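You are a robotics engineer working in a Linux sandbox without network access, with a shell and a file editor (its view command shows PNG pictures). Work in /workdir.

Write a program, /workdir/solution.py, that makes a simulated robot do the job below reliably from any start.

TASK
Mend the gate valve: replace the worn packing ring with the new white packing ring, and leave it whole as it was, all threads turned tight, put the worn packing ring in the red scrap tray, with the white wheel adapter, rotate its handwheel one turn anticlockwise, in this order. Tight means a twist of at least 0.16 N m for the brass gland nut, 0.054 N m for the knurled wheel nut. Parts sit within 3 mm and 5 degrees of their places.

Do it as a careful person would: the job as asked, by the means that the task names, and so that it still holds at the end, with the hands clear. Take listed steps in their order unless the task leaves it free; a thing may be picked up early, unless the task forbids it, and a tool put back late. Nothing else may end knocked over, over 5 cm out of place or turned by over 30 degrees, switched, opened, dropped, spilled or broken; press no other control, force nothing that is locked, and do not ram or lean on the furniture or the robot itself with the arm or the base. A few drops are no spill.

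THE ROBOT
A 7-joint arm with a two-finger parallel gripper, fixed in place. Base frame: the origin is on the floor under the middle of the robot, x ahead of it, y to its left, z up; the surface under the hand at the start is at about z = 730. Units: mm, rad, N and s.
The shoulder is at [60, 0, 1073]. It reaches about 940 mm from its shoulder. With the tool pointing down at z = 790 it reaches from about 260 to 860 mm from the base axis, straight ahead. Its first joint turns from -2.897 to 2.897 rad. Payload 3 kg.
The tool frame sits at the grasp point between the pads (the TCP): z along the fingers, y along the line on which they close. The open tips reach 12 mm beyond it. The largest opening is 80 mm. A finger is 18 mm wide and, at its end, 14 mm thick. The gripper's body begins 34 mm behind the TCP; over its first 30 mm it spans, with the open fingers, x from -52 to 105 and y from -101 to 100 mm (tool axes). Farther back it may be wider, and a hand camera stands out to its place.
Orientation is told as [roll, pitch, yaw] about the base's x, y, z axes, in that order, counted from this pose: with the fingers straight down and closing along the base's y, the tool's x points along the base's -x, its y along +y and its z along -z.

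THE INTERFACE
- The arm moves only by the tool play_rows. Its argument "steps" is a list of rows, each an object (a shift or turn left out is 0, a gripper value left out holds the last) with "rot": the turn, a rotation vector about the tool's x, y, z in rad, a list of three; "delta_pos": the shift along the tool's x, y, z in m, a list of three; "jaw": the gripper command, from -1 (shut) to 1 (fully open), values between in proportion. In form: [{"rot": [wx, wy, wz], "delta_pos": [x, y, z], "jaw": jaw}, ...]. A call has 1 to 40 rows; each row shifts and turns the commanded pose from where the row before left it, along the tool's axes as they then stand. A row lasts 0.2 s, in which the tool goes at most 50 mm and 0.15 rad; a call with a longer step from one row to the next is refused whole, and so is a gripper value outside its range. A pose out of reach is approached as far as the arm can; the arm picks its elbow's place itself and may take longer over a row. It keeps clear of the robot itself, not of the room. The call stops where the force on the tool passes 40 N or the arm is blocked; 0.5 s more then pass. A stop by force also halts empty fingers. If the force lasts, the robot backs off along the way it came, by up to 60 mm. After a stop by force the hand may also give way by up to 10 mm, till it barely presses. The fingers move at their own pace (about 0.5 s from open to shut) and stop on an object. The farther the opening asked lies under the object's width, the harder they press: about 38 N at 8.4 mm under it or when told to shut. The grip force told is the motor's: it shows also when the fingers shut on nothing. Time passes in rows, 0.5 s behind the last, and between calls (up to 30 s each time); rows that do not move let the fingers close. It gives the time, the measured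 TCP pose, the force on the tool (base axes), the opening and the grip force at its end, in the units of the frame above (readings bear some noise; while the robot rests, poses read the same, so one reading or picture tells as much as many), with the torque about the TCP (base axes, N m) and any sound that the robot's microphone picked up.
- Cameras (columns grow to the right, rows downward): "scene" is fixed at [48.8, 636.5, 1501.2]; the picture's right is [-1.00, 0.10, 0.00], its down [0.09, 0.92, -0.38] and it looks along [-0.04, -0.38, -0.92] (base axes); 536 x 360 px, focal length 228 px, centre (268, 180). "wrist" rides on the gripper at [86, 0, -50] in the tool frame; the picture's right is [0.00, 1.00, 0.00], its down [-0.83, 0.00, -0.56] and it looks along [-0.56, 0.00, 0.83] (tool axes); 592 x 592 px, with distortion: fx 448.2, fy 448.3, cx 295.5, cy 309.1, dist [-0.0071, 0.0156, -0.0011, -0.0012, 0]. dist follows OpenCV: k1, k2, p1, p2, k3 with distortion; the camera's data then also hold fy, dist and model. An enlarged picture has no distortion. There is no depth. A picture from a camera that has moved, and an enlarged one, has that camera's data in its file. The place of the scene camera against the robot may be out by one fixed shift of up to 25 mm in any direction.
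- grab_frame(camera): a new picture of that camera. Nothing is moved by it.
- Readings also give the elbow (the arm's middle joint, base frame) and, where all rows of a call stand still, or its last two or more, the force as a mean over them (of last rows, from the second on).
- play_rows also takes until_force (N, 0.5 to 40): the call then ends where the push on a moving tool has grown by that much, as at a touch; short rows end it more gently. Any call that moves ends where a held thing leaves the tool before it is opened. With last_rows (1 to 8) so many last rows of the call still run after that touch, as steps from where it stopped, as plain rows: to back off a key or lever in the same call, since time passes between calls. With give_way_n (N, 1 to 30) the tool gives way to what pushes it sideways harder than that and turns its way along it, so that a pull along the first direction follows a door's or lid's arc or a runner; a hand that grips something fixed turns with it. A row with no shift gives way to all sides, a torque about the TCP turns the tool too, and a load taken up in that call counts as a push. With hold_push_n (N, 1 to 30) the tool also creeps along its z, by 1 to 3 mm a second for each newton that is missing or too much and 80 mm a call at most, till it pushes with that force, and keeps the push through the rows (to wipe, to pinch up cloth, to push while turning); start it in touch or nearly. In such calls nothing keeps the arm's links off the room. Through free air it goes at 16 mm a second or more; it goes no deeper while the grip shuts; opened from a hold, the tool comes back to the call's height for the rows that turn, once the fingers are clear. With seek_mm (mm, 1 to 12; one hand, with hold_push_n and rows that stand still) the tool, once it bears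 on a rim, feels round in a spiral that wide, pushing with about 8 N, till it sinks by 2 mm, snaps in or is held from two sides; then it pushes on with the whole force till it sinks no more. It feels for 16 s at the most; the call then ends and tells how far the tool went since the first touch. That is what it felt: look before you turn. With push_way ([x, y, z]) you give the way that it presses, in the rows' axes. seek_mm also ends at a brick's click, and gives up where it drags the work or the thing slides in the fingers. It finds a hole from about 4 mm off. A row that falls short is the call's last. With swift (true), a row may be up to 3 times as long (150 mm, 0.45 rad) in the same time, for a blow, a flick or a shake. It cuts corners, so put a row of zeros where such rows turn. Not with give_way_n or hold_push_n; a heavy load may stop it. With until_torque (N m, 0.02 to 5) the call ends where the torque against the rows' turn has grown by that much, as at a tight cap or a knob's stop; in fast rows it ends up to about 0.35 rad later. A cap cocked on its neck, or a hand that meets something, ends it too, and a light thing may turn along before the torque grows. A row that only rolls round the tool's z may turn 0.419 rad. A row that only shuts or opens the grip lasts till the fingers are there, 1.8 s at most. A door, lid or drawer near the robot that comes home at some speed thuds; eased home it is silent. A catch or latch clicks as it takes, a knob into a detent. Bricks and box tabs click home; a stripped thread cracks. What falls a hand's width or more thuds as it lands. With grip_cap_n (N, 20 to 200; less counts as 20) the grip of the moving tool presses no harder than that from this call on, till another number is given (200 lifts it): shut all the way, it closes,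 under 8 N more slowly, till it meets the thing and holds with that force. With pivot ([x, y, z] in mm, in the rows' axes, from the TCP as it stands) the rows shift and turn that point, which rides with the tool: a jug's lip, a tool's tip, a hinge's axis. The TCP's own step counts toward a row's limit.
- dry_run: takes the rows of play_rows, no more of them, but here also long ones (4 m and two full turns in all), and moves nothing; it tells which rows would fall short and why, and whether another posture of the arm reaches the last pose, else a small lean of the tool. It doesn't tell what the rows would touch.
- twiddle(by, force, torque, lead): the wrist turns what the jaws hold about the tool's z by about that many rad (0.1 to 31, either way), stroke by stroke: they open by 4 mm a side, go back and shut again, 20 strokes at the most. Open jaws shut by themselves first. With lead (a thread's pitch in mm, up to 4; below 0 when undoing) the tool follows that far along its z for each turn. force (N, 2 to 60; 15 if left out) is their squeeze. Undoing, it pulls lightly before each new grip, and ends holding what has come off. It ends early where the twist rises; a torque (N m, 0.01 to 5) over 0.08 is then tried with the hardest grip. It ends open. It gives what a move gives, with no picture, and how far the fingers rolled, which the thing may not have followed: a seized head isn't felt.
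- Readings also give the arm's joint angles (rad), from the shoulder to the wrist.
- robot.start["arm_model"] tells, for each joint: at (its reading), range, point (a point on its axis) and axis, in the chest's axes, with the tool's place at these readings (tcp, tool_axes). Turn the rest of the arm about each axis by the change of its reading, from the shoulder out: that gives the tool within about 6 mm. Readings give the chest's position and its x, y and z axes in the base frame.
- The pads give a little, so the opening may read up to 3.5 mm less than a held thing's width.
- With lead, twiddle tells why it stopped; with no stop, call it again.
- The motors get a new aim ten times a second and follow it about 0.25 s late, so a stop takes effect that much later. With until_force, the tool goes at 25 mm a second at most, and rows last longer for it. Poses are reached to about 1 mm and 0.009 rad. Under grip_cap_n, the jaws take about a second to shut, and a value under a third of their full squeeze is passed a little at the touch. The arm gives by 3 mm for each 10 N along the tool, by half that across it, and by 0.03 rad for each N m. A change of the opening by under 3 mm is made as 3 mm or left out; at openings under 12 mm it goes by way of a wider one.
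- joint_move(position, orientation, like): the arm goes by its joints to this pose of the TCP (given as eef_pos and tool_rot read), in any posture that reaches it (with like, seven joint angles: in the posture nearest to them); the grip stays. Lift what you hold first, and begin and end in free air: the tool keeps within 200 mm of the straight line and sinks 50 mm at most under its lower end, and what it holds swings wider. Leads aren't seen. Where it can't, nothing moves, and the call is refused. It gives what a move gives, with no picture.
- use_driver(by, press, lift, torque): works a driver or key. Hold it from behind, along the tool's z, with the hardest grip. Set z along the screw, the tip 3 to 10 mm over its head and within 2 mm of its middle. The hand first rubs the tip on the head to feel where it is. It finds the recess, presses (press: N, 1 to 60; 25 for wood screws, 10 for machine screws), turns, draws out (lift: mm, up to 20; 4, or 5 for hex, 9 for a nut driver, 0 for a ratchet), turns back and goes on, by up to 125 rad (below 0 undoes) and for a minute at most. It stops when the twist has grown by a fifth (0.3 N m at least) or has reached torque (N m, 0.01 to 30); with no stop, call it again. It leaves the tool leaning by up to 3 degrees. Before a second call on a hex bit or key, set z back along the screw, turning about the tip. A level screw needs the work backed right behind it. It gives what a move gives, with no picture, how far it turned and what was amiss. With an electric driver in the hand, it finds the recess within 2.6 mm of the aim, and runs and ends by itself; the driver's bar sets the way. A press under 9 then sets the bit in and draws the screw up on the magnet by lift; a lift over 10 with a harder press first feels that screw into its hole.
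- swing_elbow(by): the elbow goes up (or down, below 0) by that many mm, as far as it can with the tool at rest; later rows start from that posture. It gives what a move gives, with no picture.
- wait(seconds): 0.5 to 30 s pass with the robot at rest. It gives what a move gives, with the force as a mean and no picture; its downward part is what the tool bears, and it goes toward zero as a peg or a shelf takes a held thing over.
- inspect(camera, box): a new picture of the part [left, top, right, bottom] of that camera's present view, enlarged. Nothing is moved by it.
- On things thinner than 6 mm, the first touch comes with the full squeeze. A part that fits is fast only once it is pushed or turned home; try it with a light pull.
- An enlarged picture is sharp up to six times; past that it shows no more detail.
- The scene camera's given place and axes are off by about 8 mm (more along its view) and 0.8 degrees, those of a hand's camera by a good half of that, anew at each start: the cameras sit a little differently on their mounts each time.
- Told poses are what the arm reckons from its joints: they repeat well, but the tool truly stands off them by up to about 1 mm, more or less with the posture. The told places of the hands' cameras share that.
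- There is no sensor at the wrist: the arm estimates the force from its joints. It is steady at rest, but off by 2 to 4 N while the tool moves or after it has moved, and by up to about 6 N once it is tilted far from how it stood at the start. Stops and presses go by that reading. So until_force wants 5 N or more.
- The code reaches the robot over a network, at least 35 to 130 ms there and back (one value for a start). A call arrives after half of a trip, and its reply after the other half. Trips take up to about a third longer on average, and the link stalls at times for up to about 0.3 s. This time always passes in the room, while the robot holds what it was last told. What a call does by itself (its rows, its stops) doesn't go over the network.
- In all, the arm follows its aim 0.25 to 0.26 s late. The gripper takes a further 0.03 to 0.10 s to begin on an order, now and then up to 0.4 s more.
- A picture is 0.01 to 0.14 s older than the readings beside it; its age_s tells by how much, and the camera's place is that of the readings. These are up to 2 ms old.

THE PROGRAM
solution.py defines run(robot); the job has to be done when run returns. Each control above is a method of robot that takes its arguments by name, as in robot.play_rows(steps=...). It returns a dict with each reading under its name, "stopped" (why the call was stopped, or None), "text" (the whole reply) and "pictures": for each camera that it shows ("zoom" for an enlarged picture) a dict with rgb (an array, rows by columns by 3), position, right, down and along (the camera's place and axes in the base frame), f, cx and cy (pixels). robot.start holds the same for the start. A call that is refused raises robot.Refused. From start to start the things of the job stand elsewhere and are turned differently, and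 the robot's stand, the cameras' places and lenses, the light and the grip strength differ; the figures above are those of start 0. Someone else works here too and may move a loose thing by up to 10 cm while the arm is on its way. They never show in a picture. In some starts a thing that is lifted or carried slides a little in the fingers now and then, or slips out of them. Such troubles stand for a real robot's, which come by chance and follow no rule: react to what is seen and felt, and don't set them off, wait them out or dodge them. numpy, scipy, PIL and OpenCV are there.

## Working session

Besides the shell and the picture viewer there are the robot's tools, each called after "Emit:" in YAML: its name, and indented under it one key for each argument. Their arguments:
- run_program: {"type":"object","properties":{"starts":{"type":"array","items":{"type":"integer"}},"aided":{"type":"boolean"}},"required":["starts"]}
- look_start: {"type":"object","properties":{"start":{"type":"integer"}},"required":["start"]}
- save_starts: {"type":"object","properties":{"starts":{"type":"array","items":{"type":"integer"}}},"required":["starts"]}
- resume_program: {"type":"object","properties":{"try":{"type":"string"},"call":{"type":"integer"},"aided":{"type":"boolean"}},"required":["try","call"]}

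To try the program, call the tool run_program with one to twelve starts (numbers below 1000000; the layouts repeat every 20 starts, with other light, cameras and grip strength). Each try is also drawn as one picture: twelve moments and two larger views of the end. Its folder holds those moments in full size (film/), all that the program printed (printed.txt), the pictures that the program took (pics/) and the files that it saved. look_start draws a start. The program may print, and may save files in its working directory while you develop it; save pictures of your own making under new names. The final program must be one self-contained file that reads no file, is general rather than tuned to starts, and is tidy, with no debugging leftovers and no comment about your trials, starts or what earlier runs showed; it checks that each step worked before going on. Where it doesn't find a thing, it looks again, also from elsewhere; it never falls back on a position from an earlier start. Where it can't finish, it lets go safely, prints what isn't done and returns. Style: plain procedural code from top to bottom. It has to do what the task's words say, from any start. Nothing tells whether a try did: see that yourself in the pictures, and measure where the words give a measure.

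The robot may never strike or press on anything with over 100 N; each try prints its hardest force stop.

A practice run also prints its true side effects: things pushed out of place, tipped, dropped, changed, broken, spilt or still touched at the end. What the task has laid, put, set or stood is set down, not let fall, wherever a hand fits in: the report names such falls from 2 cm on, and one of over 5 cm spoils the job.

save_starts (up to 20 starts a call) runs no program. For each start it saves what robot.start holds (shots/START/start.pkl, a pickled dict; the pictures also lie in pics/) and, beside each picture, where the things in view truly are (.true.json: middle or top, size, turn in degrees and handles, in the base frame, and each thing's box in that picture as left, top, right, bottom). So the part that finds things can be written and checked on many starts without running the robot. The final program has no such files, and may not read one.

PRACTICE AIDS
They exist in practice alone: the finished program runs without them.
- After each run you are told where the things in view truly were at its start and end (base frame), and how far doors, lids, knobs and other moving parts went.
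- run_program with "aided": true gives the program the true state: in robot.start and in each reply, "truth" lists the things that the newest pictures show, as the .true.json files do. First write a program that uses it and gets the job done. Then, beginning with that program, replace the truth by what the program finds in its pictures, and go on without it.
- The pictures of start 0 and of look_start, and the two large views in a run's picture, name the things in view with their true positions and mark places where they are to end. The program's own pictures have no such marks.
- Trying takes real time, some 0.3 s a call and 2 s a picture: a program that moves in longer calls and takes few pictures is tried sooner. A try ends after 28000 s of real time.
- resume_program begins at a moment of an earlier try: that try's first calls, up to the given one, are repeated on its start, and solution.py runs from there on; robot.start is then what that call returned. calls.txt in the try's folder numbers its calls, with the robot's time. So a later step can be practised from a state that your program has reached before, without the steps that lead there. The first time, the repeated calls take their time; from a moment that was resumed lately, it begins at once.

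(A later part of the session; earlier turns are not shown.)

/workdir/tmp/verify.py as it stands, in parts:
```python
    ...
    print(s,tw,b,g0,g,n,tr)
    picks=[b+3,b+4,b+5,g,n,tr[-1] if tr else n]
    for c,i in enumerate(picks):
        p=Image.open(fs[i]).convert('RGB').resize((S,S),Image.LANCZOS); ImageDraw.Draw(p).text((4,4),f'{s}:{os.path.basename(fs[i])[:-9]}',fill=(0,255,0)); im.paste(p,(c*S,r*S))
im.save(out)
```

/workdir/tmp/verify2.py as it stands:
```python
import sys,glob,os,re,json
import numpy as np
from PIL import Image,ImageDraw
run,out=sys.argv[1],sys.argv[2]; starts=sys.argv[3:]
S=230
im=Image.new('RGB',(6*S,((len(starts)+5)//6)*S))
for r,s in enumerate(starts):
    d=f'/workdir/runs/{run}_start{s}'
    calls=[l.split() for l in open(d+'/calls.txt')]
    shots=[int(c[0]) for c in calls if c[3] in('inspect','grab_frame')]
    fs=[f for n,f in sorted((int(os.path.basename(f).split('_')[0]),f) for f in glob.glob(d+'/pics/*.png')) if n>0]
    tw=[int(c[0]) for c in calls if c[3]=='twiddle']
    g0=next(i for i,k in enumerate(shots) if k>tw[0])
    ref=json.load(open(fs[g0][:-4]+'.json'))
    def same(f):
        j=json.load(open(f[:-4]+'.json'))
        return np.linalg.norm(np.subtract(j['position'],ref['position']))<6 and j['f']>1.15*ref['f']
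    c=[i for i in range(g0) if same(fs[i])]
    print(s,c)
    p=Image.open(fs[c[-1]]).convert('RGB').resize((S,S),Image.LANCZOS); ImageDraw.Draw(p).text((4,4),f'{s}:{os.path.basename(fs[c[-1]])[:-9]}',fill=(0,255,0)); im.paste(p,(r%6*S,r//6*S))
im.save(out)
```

Emit:
run_program:
  starts: [128,129,130,131,132,133,134,135,136,137,138,139]

```text
start 128: the program ran to its end; ended at 1049 s after 769 calls; force stops 1, the hardest at 40 N; side effects: none; picture: runs/059_start128/film.png
truly, at the start (base frame, mm): brass gland nut middle [364.0, 407.0, 824.0], turned -45.0 degrees; red practice handwheel middle [364.0, 407.0, 855.0], turned -45.0 degrees; red scrap tray top [393.0, 606.0, 734.0], turned -10.0 degrees; white wheel adapter middle [534.0, 508.0, 760.0], turned 17.0 degrees
truly, at the end (base frame, mm): red practice handwheel middle [364.0, 407.0, 855.0], turned -45.0 degrees; red scrap tray top [393.0, 606.0, 734.0], turned -10.0 degrees; white wheel adapter middle [533.0, 509.0, 760.0], turned -162.0 degrees; leaflet middle [632.0, 661.0, 863.0], turned -48.0 degrees; red scrap tray middle [393.0, 606.0, 743.0], turned -10.0 degrees
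truly, parts that move: brass valve stem turns from 0 (shut) to 1440 (open) degrees: -0 at the start, -0 to 360.1 on the way, 360.1 at the end; blue kit box inner wall turns from 90 (shut) to 0 (open) degrees: 0 at the start, 0 to 0 on the way, 0 at the end; blue kit box wall top turns from 90 (shut) to 0 (open) degrees: 0 at the start, 0 to 0 on the way, 0 at the end; blue kit box right front ear turns from 90 (shut) to 0 (open) degrees: 0 at the start, 0 to 0 on the way, 0 at the end; blue kit box front wall turns from 90 (shut) to 0 (open) degrees: -0 at the start, -0 to -0 on the way, -0 at the end; blue kit box left front ear turns from 90 (shut) to 0 (open) degrees: 0 at the start, 0 to 0 on the way, 0 at the end
Trouble with 'take the wheel nut off': the wheel nut slipped out of the fingers.
Trouble with 'turn the handwheel': the wheel adapter slipped out of the fingers.
The job is done.

start 129: the program ran to its end; ended at 966 s after 702 calls; force stops 1, the hardest at 40 N; side effects: none; picture: runs/059_start129/film.png
truly, at the start (base frame, mm): white packing ring middle [187.0, 541.0, 748.0], turned -45.0 degrees; red practice handwheel middle [364.0, 336.0, 855.0], turned -45.0 degrees; knurled wheel nut middle [364.0, 336.0, 866.0], turned -45.0 degrees; red scrap tray top [341.0, 548.0, 734.0], turned 3.0 degrees; white wheel adapter middle [607.0, 139.0, 760.0], turned 6.0 degrees
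truly, at the end (base frame, mm): red practice handwheel middle [364.0, 336.0, 855.0], turned -46.0 degrees; knurled wheel nut middle [364.0, 336.0, 866.0], turned -171.0 degrees; red scrap tray top [341.0, 548.0, 734.0], turned 3.0 degrees; white wheel adapter middle [607.0, 139.0, 760.0], turned 7.0 degrees; yellow ring carton middle [795.0, -67.0, 739.0], turned 35.0 degrees; leaflet middle [671.0, 532.0, 863.0], turned -53.0 degrees; blue kit box inner wall middle [881.0, -125.0, 731.0], turned to 0.0 degrees (shut 90.0, open 0.0); blue kit box wall top middle [897.0, -141.0, 731.0], turned to 0.0 degrees (shut 90.0, open 0.0)
truly, parts that move: brass valve stem turns from 0 (shut) to 1440 (open) degrees: -0 at the start, -0 to 358.8 on the way, 358.8 at the end; blue kit box inner wall turns from 90 (shut) to 0 (open) degrees: 0 at the start, 0 to 0 on the way, 0 at the end; blue kit box front wall turns from 90 (shut) to 0 (open) degrees: -0 at the start, -0 to -0 on the way, -0 at the end; blue kit box wall top turns from 90 (shut) to 0 (open) degrees: 0 at the start, 0 to 0 on the way, 0 at the end
The job is done.

start 130: the program ran to its end; ended at 1002 s after 707 calls; force stops 0; side effects: none; picture: runs/059_start130/film.png
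truly, at the start (base frame, mm): white packing ring middle [152.0, 576.0, 748.0], turned -45.0 degrees; brass gland nut middle [329.0, 371.0, 824.0], turned -45.0 degrees; red practice handwheel middle [329.0, 371.0, 855.0], turned -45.0 degrees; knurled wheel nut middle [329.0, 371.0, 866.0], turned -45.0 degrees; red scrap tray top [261.0, 649.0, 734.0], turned -107.0 degrees; white wheel adapter middle [376.0, 505.0, 760.0], turned 100.0 degrees; brass valve stem middle [329.0, 371.0, 839.0], turned to -0.0 degrees (shut 0.0, open 1440.0); red scrap tray middle [261.0, 649.0, 743.0], turned -107.0 degrees; leaflet middle [597.0, 625.0, 863.0], turned -49.0 degrees
truly, at the end (base frame, mm): brass gland nut middle [329.0, 371.0, 824.0], turned -173.0 degrees; red practice handwheel middle [329.0, 371.0, 855.0], turned -45.0 degrees; knurled wheel nut middle [329.0, 371.0, 866.0], turned 0.0 degrees; worn packing ring middle [261.0, 649.0, 738.0], turned -12.0 degrees; red scrap tray top [261.0, 649.0, 734.0], turned -107.0 degrees; white wheel adapter middle [376.0, 505.0, 760.0], turned 100.0 degrees; red scrap tray middle [261.0, 649.0, 743.0], turned -107.0 degrees; leaflet middle [597.0, 625.0, 863.0], turned -49.0 degrees
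truly, parts that move: brass valve stem turns from 0 (shut) to 1440 (open) degrees: -0 at the start, -0 to 360.9 on the way, 360.9 at the end
The job is done.

start 131: the program ran to its end; ended at 990 s after 715 calls; force stops 0; side effects: none; picture: runs/059_start131/film.png
truly, at the start (base frame, mm): white packing ring middle [81.0, 647.0, 748.0], turned -45.0 degrees; brass gland nut middle [258.0, 442.0, 824.0], turned -45.0 degrees; red practice handwheel middle [258.0, 442.0, 855.0], turned -45.0 degrees; knurled wheel nut middle [258.0, 442.0, 866.0], turned -45.0 degrees; red scrap tray top [207.0, 643.0, 734.0], turned 129.0 degrees; white wheel adapter middle [563.0, 330.0, 760.0], turned 152.0 degrees; red scrap tray middle [207.0, 643.0, 743.0], turned 129.0 degrees
truly, at the end (base frame, mm): brass gland nut middle [258.0, 442.0, 824.0], turned 118.0 degrees; red practice handwheel middle [258.0, 442.0, 855.0], turned -45.0 degrees; white wheel adapter middle [563.0, 330.0, 760.0], turned 151.0 degrees; leaflet middle [477.0, 636.0, 863.0], turned -46.0 degrees; yellow ring carton middle [689.0, 39.0, 739.0], turned 35.0 degrees; blue kit box inner wall middle [775.0, -19.0, 731.0], turned to 0.0 degrees (shut 90.0, open 0.0)
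truly, parts that move: brass valve stem turns from 0 (shut) to 1440 (open) degrees: -0 at the start, -0 to 359.9 on the way, 359.9 at the end; blue kit box inner wall turns from 90 (shut) to 0 (open) degrees: 0 at the start, 0 to 0 on the way, 0 at the end
The job is done.

start 132: the program ran to its end; ended at 1002 s after 718 calls; force stops 0; side effects: none; picture: runs/059_start132/film.png
truly, at the start (base frame, mm): white packing ring middle [116.0, 753.0, 748.0], turned -45.0 degrees; brass gland nut middle [293.0, 548.0, 824.0], turned -45.0 degrees; red practice handwheel middle [293.0, 548.0, 855.0], turned -45.0 degrees; knurled wheel nut middle [293.0, 548.0, 866.0], turned -45.0 degrees; red scrap tray top [356.0, 655.0, 734.0], turned 52.0 degrees; white wheel adapter middle [474.0, 516.0, 760.0], turned 101.0 degrees
truly, at the end (base frame, mm): red practice handwheel middle [293.0, 548.0, 855.0], turned -44.0 degrees; knurled wheel nut middle [293.0, 548.0, 866.0], turned -16.0 degrees; worn packing ring middle [376.0, 661.0, 738.0], turned 164.0 degrees; red scrap tray top [356.0, 655.0, 734.0], turned 52.0 degrees; white wheel adapter middle [474.0, 516.0, 760.0], turned 101.0 degrees; red scrap tray middle [356.0, 655.0, 743.0], turned 52.0 degrees; leaflet middle [478.0, 840.0, 863.0], turned -54.0 degrees
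truly, parts that move: brass valve stem turns from 0 (shut) to 1440 (open) degrees: -0 at the start, -0 to 360.4 on the way, 360.4 at the end
The job is done.

start 133: the program ran to its end; ended at 1047 s after 734 calls; force stops 1, the hardest at 40 N; side effects: none; picture: runs/059_start133/film.png
truly, at the start (base frame, mm): white packing ring middle [258.0, 612.0, 748.0], turned -45.0 degrees; brass gland nut middle [435.0, 407.0, 824.0], turned -45.0 degrees; red practice handwheel middle [435.0, 407.0, 855.0], turned -45.0 degrees; knurled wheel nut middle [435.0, 407.0, 866.0], turned -45.0 degrees; red scrap tray top [461.0, 558.0, 734.0], turned 88.0 degrees; white wheel adapter middle [638.0, 347.0, 760.0], turned -142.0 degrees
truly, at the end (base frame, mm): brass gland nut middle [435.0, 407.0, 824.0], turned 156.0 degrees; red practice handwheel middle [435.0, 407.0, 855.0], turned -45.0 degrees; white wheel adapter middle [638.0, 347.0, 760.0], turned -142.0 degrees; leaflet middle [654.0, 656.0, 863.0], turned -43.0 degrees; red scrap tray middle [462.0, 557.0, 743.0], turned 87.0 degrees
truly, parts that move: brass valve stem turns from 0 (shut) to 1440 (open) degrees: -0 at the start, -0 to 360.7 on the way, 360.7 at the end
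The job is done.

start 134: the program ran to its end; ended at 1079 s after 750 calls; force stops 0; side effects: none; picture: runs/059_start134/film.png
truly, at the start (base frame, mm): white packing ring middle [187.0, 612.0, 748.0], turned -45.0 degrees; brass gland nut middle [364.0, 407.0, 824.0], turned -45.0 degrees; red practice handwheel middle [364.0, 407.0, 855.0], turned -45.0 degrees; knurled wheel nut middle [364.0, 407.0, 866.0], turned -45.0 degrees; red scrap tray top [342.0, 583.0, 734.0], turned -127.0 degrees; white wheel adapter middle [612.0, 258.0, 760.0], turned 145.0 degrees; brass valve stem middle [364.0, 407.0, 839.0], turned to -0.0 degrees (shut 0.0, open 1440.0); red scrap tray middle [342.0, 583.0, 743.0], turned -127.0 degrees
truly, at the end (base frame, mm): brass gland nut middle [364.0, 407.0, 824.0], turned 6.0 degrees; red practice handwheel middle [364.0, 407.0, 855.0], turned -44.0 degrees; knurled wheel nut middle [364.0, 407.0, 866.0], turned -31.0 degrees; worn packing ring middle [341.0, 580.0, 738.0], turned 35.0 degrees; red scrap tray top [342.0, 583.0, 734.0], turned -127.0 degrees; white wheel adapter middle [614.0, 257.0, 760.0], turned 146.0 degrees; blue kit box inner wall middle [882.0, -54.0, 731.0], turned to 0.0 degrees (shut 90.0, open 0.0)
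truly, parts that move: brass valve stem turns from 0 (shut) to 1440 (open) degrees: -0 at the start, -0 to 360.6 on the way, 360.6 at the end; blue kit box inner wall turns from 90 (shut) to 0 (open) degrees: 0 at the start, 0 to 0 on the way, 0 at the end; blue kit box wall top turns from 90 (shut) to 0 (open) degrees: 0 at the start, 0 to 0 on the way, 0 at the end
Trouble with 'take the handwheel off': the handwheel slipped out of the fingers.
The job is done.

start 135: the program ran to its end; ended at 1029 s after 727 calls; force stops 0; side effects: none; picture: runs/059_start135/film.png
truly, at the start (base frame, mm): brass gland nut middle [329.0, 513.0, 824.0], turned -45.0 degrees; red practice handwheel middle [329.0, 513.0, 855.0], turned -45.0 degrees; knurled wheel nut middle [329.0, 513.0, 866.0], turned -45.0 degrees; red scrap tray top [370.0, 684.0, 734.0], turned -89.0 degrees; white wheel adapter middle [660.0, 367.0, 760.0], turned 160.0 degrees; brass valve stem middle [329.0, 513.0, 839.0], turned to -0.0 degrees (shut 0.0, open 1440.0)
truly, at the end (base frame, mm): red practice handwheel middle [329.0, 513.0, 855.0], turned -46.0 degrees; knurled wheel nut middle [329.0, 513.0, 866.0], turned -22.0 degrees; red scrap tray top [370.0, 684.0, 734.0], turned -89.0 degrees; white wheel adapter middle [660.0, 367.0, 760.0], turned 159.0 degrees; yellow ring carton middle [760.0, 110.0, 739.0], turned 35.0 degrees; blue kit box inner wall middle [846.0, 52.0, 731.0], turned to 0.0 degrees (shut 90.0, open 0.0); blue kit box wall top middle [862.0, 36.0, 731.0], turned to 0.0 degrees (shut 90.0, open 0.0); blue kit box front wall middle [878.0, 20.0, 731.0], turned to -0.0 degrees (shut 90.0, open 0.0)
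truly, parts that move: brass valve stem turns from 0 (shut) to 1440 (open) degrees: -0 at the start, -0 to 358.2 on the way, 358.2 at the end; blue kit box inner wall turns from 90 (shut) to 0 (open) degrees: 0 at the start, 0 to 0 on the way, 0 at the end; blue kit box left front ear turns from 90 (shut) to 0 (open) degrees: 0 at the start, 0 to 0 on the way, 0 at the end; blue kit box front wall turns from 90 (shut) to 0 (open) degrees: -0 at the start, -0 to -0 on the way, -0 at the end; blue kit box wall top turns from 90 (shut) to 0 (open) degrees: 0 at the start, 0 to 0 on the way, 0 at the end
The job is done.

start 136: the program ran to its end; ended at 1008 s after 732 calls; force stops 0; side effects: none; picture: runs/059_start136/film.png
truly, at the start (base frame, mm): brass gland nut middle [258.0, 513.0, 824.0], turned -45.0 degrees; red practice handwheel middle [258.0, 513.0, 855.0], turned -45.0 degrees; knurled wheel nut middle [258.0, 513.0, 866.0], turned -45.0 degrees; red scrap tray top [208.0, 806.0, 734.0], turned 68.0 degrees; white wheel adapter middle [329.0, 587.0, 760.0], turned -75.0 degrees; brass valve stem middle [258.0, 513.0, 839.0], turned to -0.0 degrees (shut 0.0, open 1440.0)
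truly, at the end (base frame, mm): brass gland nut middle [258.0, 513.0, 824.0], turned 126.0 degrees; red practice handwheel middle [258.0, 513.0, 855.0], turned -45.0 degrees; red scrap tray top [211.0, 805.0, 734.0], turned 69.0 degrees; white wheel adapter middle [329.0, 588.0, 760.0], turned -75.0 degrees; brass valve stem middle [258.0, 513.0, 839.0], turned to 360.3 degrees (shut 0.0, open 1440.0); leaflet middle [581.0, 691.0, 863.0], turned -48.0 degrees; red scrap tray middle [211.0, 805.0, 743.0], turned 69.0 degrees
truly, parts that move: brass valve stem turns from 0 (shut) to 1440 (open) degrees: -0 at the start, -0 to 360.3 on the way, 360.3 at the end
The job is done.

start 137: the program ran to its end; ended at 1329 s after 900 calls; force stops 0; side effects: none; picture: runs/059_start137/film.png
truly, at the start (base frame, mm): brass gland nut middle [329.0, 371.0, 824.0], turned -45.0 degrees; red practice handwheel middle [329.0, 371.0, 855.0], turned -45.0 degrees; knurled wheel nut middle [329.0, 371.0, 866.0], turned -45.0 degrees; red scrap tray top [376.0, 513.0, 734.0], turned -147.0 degrees; white wheel adapter middle [752.0, 231.0, 760.0], turned -163.0 degrees; brass valve stem middle [329.0, 371.0, 839.0], turned to -0.0 degrees (shut 0.0, open 1440.0); red scrap tray middle [376.0, 513.0, 743.0], turned -147.0 degrees; leaflet middle [596.0, 591.0, 863.0], turned -46.0 degrees
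truly, at the end (base frame, mm): red practice handwheel middle [329.0, 371.0, 855.0], turned -45.0 degrees; knurled wheel nut middle [329.0, 371.0, 866.0], turned 161.0 degrees; red scrap tray top [376.0, 513.0, 734.0], turned -147.0 degrees; white wheel adapter middle [751.0, 231.0, 760.0], turned -163.0 degrees; yellow ring carton middle [760.0, -32.0, 739.0], turned 35.0 degrees; blue kit box inner wall middle [846.0, -89.0, 731.0], turned to 0.0 degrees (shut 90.0, open 0.0); blue kit box wall top middle [862.0, -105.0, 731.0], turned to 0.0 degrees (shut 90.0, open 0.0); leaflet middle [596.0, 591.0, 863.0], turned -46.0 degrees; blue kit box front wall middle [878.0, -121.0, 731.0], turned to -0.0 degrees (shut 90.0, open 0.0)
truly, parts that move: brass valve stem turns from 0 (shut) to 1440 (open) degrees: -0 at the start, -0 to 359.2 on the way, 359.2 at the end; blue kit box inner wall turns from 90 (shut) to 0 (open) degrees: 0 at the start, 0 to 0 on the way, 0 at the end; blue kit box wall top turns from 90 (shut) to 0 (open) degrees: 0 at the start, 0 to 0 on the way, 0 at the end; blue kit box front wall turns from 90 (shut) to 0 (open) degrees: -0 at the start, -0 to -0 on the way, -0 at the end; blue kit box right front ear turns from 90 (shut) to 0 (open) degrees: 0 at the start, 0 to 0 on the way, 0 at the end; blue kit box left front ear turns from 90 (shut) to 0 (open) degrees: 0 at the start, 0 to 0 on the way, 0 at the end; blue kit box left side turns from 90 (shut) to 0 (open) degrees: 0 at the start, 0 to 0 on the way, 0 at the end; blue kit box right side turns from 90 (shut) to 0 (open) degrees: 0 at the start, 0 to 0 on the way, 0 at the end
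Trouble with 'take the gland nut off': the gland nut slipped out of the fingers.
Trouble with 'take the gland nut off': the gland nut slipped out of the fingers.
Trouble with 'take the gland nut off': the gland nut slipped out of the fingers.
The job is done.

start 138: the program ran to its end; ended at 1089 s after 793 calls; force stops 0; side effects: none; picture: runs/059_start138/film.png
truly, at the start (base frame, mm): brass gland nut middle [223.0, 477.0, 824.0], turned -45.0 degrees; red practice handwheel middle [223.0, 477.0, 855.0], turned -45.0 degrees; knurled wheel nut middle [223.0, 477.0, 866.0], turned -45.0 degrees; red scrap tray top [262.0, 613.0, 734.0], turned 19.0 degrees; white wheel adapter middle [387.0, 505.0, 760.0], turned 88.0 degrees; red scrap tray middle [262.0, 613.0, 743.0], turned 19.0 degrees
truly, at the end (base frame, mm): red practice handwheel middle [223.0, 477.0, 855.0], turned -44.0 degrees; worn packing ring middle [262.0, 613.0, 738.0], turned 80.0 degrees; red scrap tray top [262.0, 613.0, 734.0], turned 19.0 degrees; white wheel adapter middle [387.0, 504.0, 760.0], turned 88.0 degrees; leaflet middle [466.0, 710.0, 863.0], turned -50.0 degrees; red scrap tray middle [262.0, 613.0, 743.0], turned 19.0 degrees
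truly, parts that move: brass valve stem turns from 0 (shut) to 1440 (open) degrees: -0 at the start, -0 to 361 on the way, 361 at the end; blue kit box inner wall turns from 90 (shut) to 0 (open) degrees: 0 at the start, 0 to 0 on the way, 0 at the end
Trouble with 'turn the handwheel': the handwheel has not gone round by just one turn.
The job is done.

start 139: the program ran to its end; ended at 1062 s after 740 calls; force stops 0; side effects: none; picture: runs/059_start139/film.png
truly, at the start (base frame, mm): brass gland nut middle [364.0, 407.0, 824.0], turned -45.0 degrees; red practice handwheel middle [364.0, 407.0, 855.0], turned -45.0 degrees; knurled wheel nut middle [364.0, 407.0, 866.0], turned -45.0 degrees; red scrap tray top [423.0, 552.0, 734.0], turned -62.0 degrees; white wheel adapter middle [513.0, 419.0, 760.0], turned 135.0 degrees; brass valve stem middle [364.0, 407.0, 839.0], turned to -0.0 degrees (shut 0.0, open 1440.0); red scrap tray middle [423.0, 552.0, 743.0], turned -62.0 degrees
truly, at the end (base frame, mm): brass gland nut middle [364.0, 407.0, 824.0], turned 5.0 degrees; red practice handwheel middle [364.0, 407.0, 855.0], turned -46.0 degrees; white wheel adapter middle [513.0, 420.0, 760.0], turned 136.0 degrees; red scrap tray middle [423.0, 552.0, 743.0], turned -62.0 degrees; leaflet middle [553.0, 751.0, 863.0], turned -47.0 degrees
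truly, parts that move: brass valve stem turns from 0 (shut) to 1440 (open) degrees: -0 at the start, -0 to 359.2 on the way, 359.2 at the end; blue kit box inner wall turns from 90 (shut) to 0 (open) degrees: 0 at the start, 0 to 0 on the way, 0 at the end
The job is done.
```

```bash
cd /workdir && sed -i 's/picks=\[b+3,b+4,b+5,g,n,tr\[-1\] if tr else n\]/picks=[g,n,tr[-1] if tr else n]/; s/im=Image.new(.RGB.,(6\*S,len(starts)\*S))/im=Image.new("RGB",(6*S,(len(starts)+1)\/\/2*S))/; s/im.paste(p,(c\*S,r\*S))/im.paste(p,((c+3*(r%2))*S,r\/\/2*S))/' tmp/verify.py && python3 tmp/verify.py 059 tmp/v1.png $(seq 128 139); python3 tmp/verify2.py 059 tmp/v3.png $(seq 128 139); cmp solution.py tmp/final_059.py && echo same
```

```text
128 [444, 461, 566] 50 61 62 73 [79]
129 [433, 450, 467, 566] 50 61 63 73 [79]
130 [465, 478, 575] 45 56 57 66 [72]
131 [471, 488, 578] 49 62 63 72 [78]
132 [458, 475, 567, 581] 49 60 61 71 [77]
133 [455, 468, 485, 585, 598] 48 61 63 74 [80]
134 [474, 490, 594, 611] 53 66 67 78 [84]
135 [467, 484, 574, 591] 49 60 61 71 [77]
136 [466, 483, 579, 594] 51 62 63 73 [79]
137 [634, 651, 751, 764] 98 109 110 121 [127]
138 [460, 477, 570, 587] 45 56 57 67 [73]
139 [473, 490, 587, 603] 45 57 58 69 [75]
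128 [40, 45, 52, 56]
129 [40, 45, 52, 56]
130 [35, 40, 47, 51]
131 [39, 44, 51, 56]
132 [38, 43, 51, 55]
133 [38, 43, 50, 55]
134 [43, 48, 55, 60]
135 [39, 44, 51, 55]
136 [41, 46, 53, 57]
137 [88, 93, 100, 104]
138 [35, 40, 47, 51]
139 [35, 40, 47, 52]
same
```

View /workdir/tmp/v1.png

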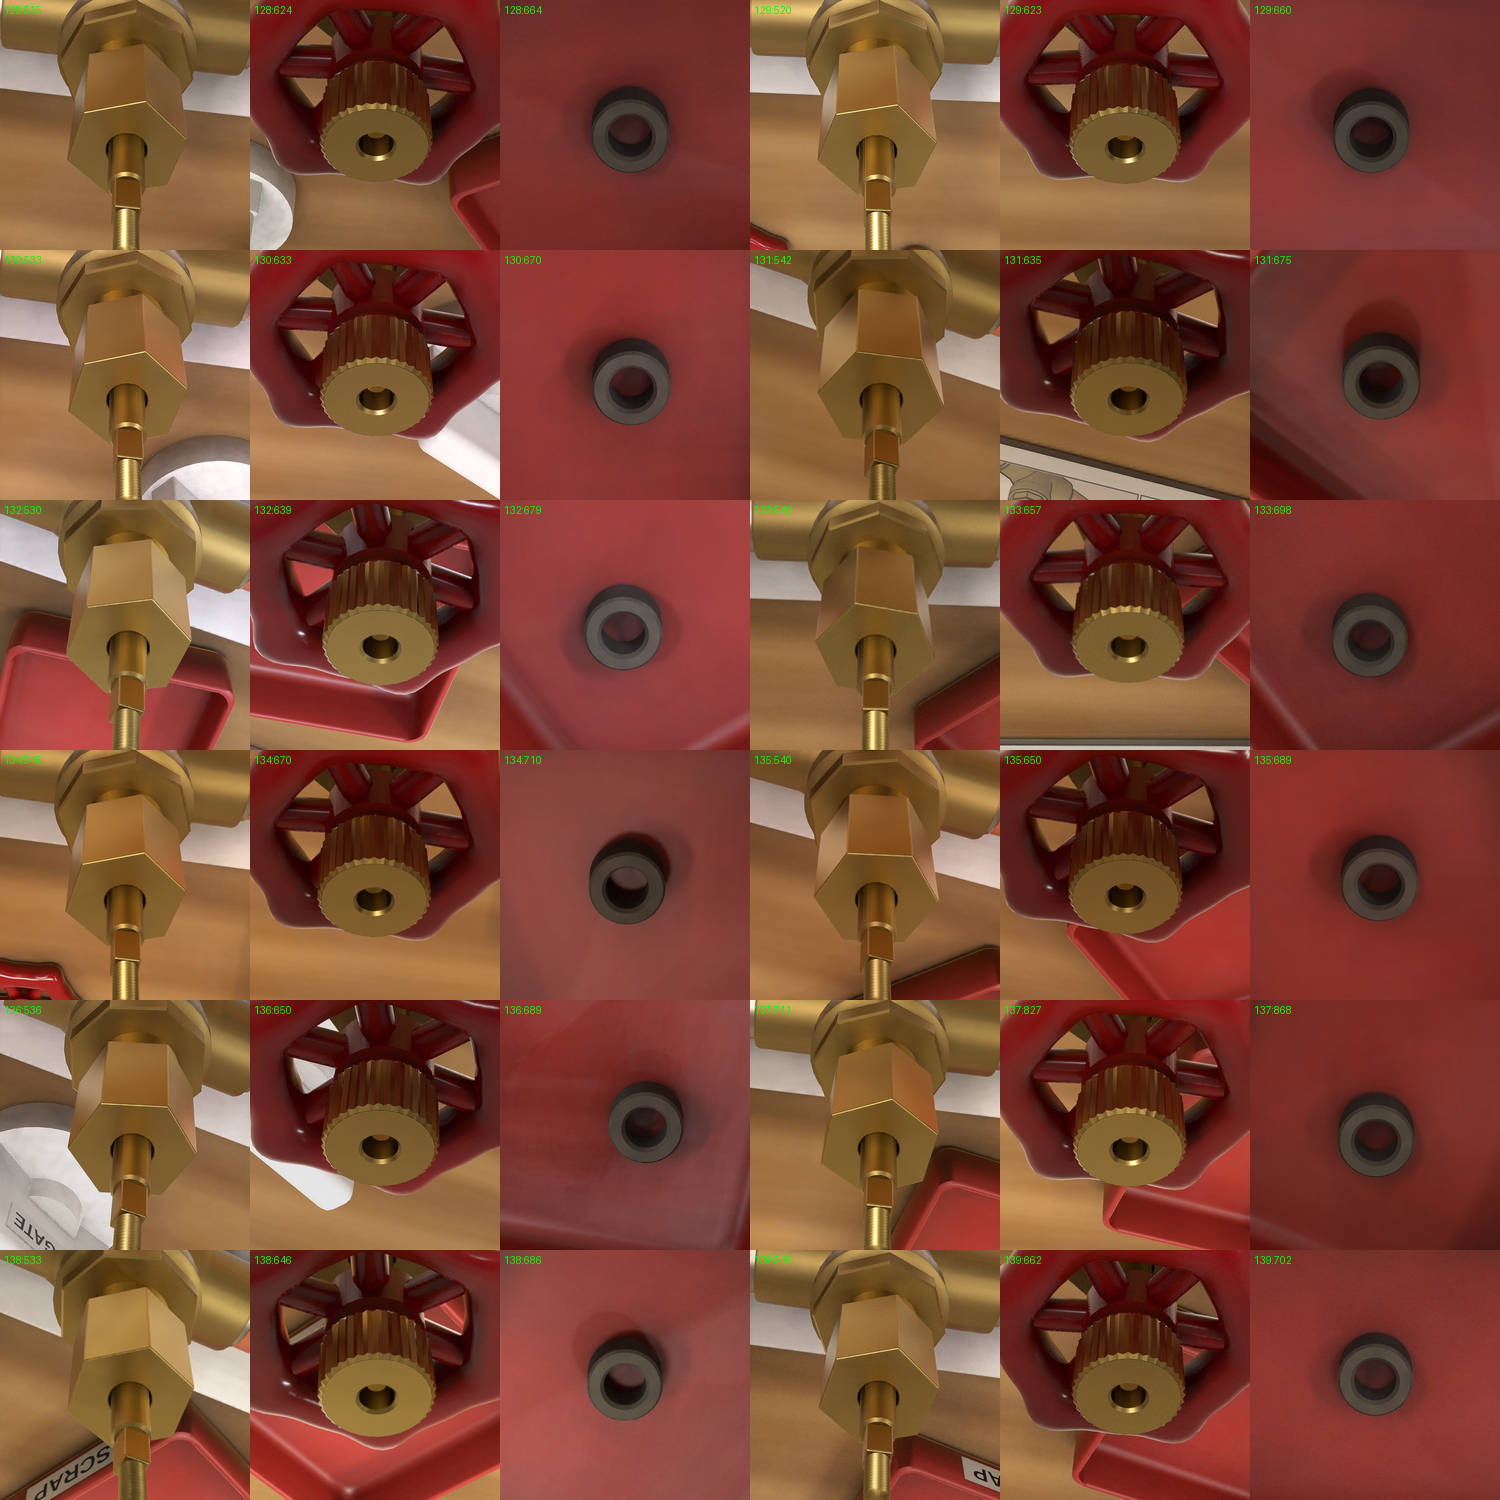

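View /workdir/tmp/v3.png

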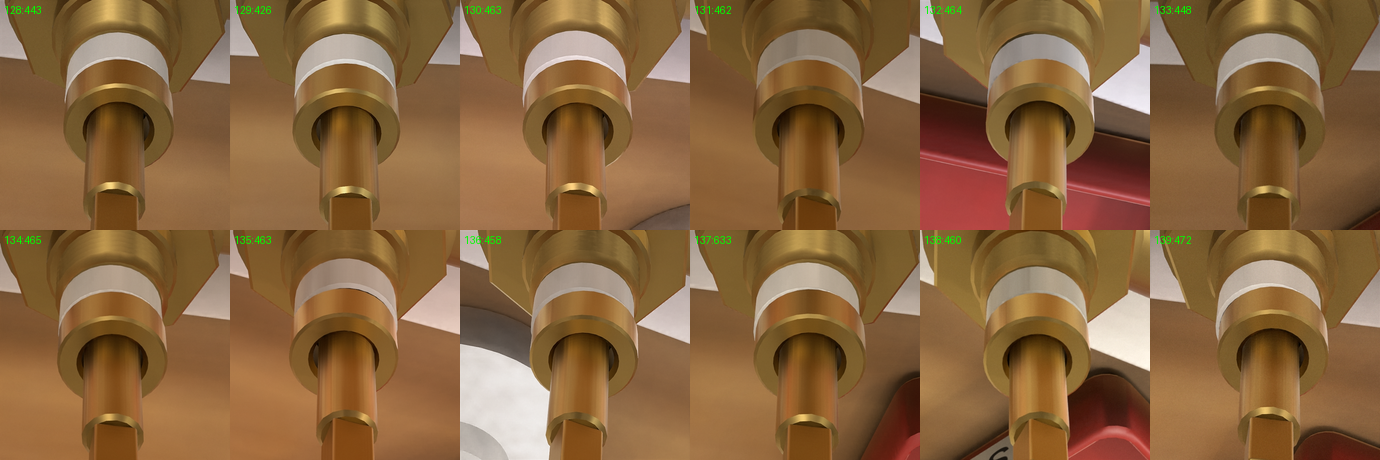

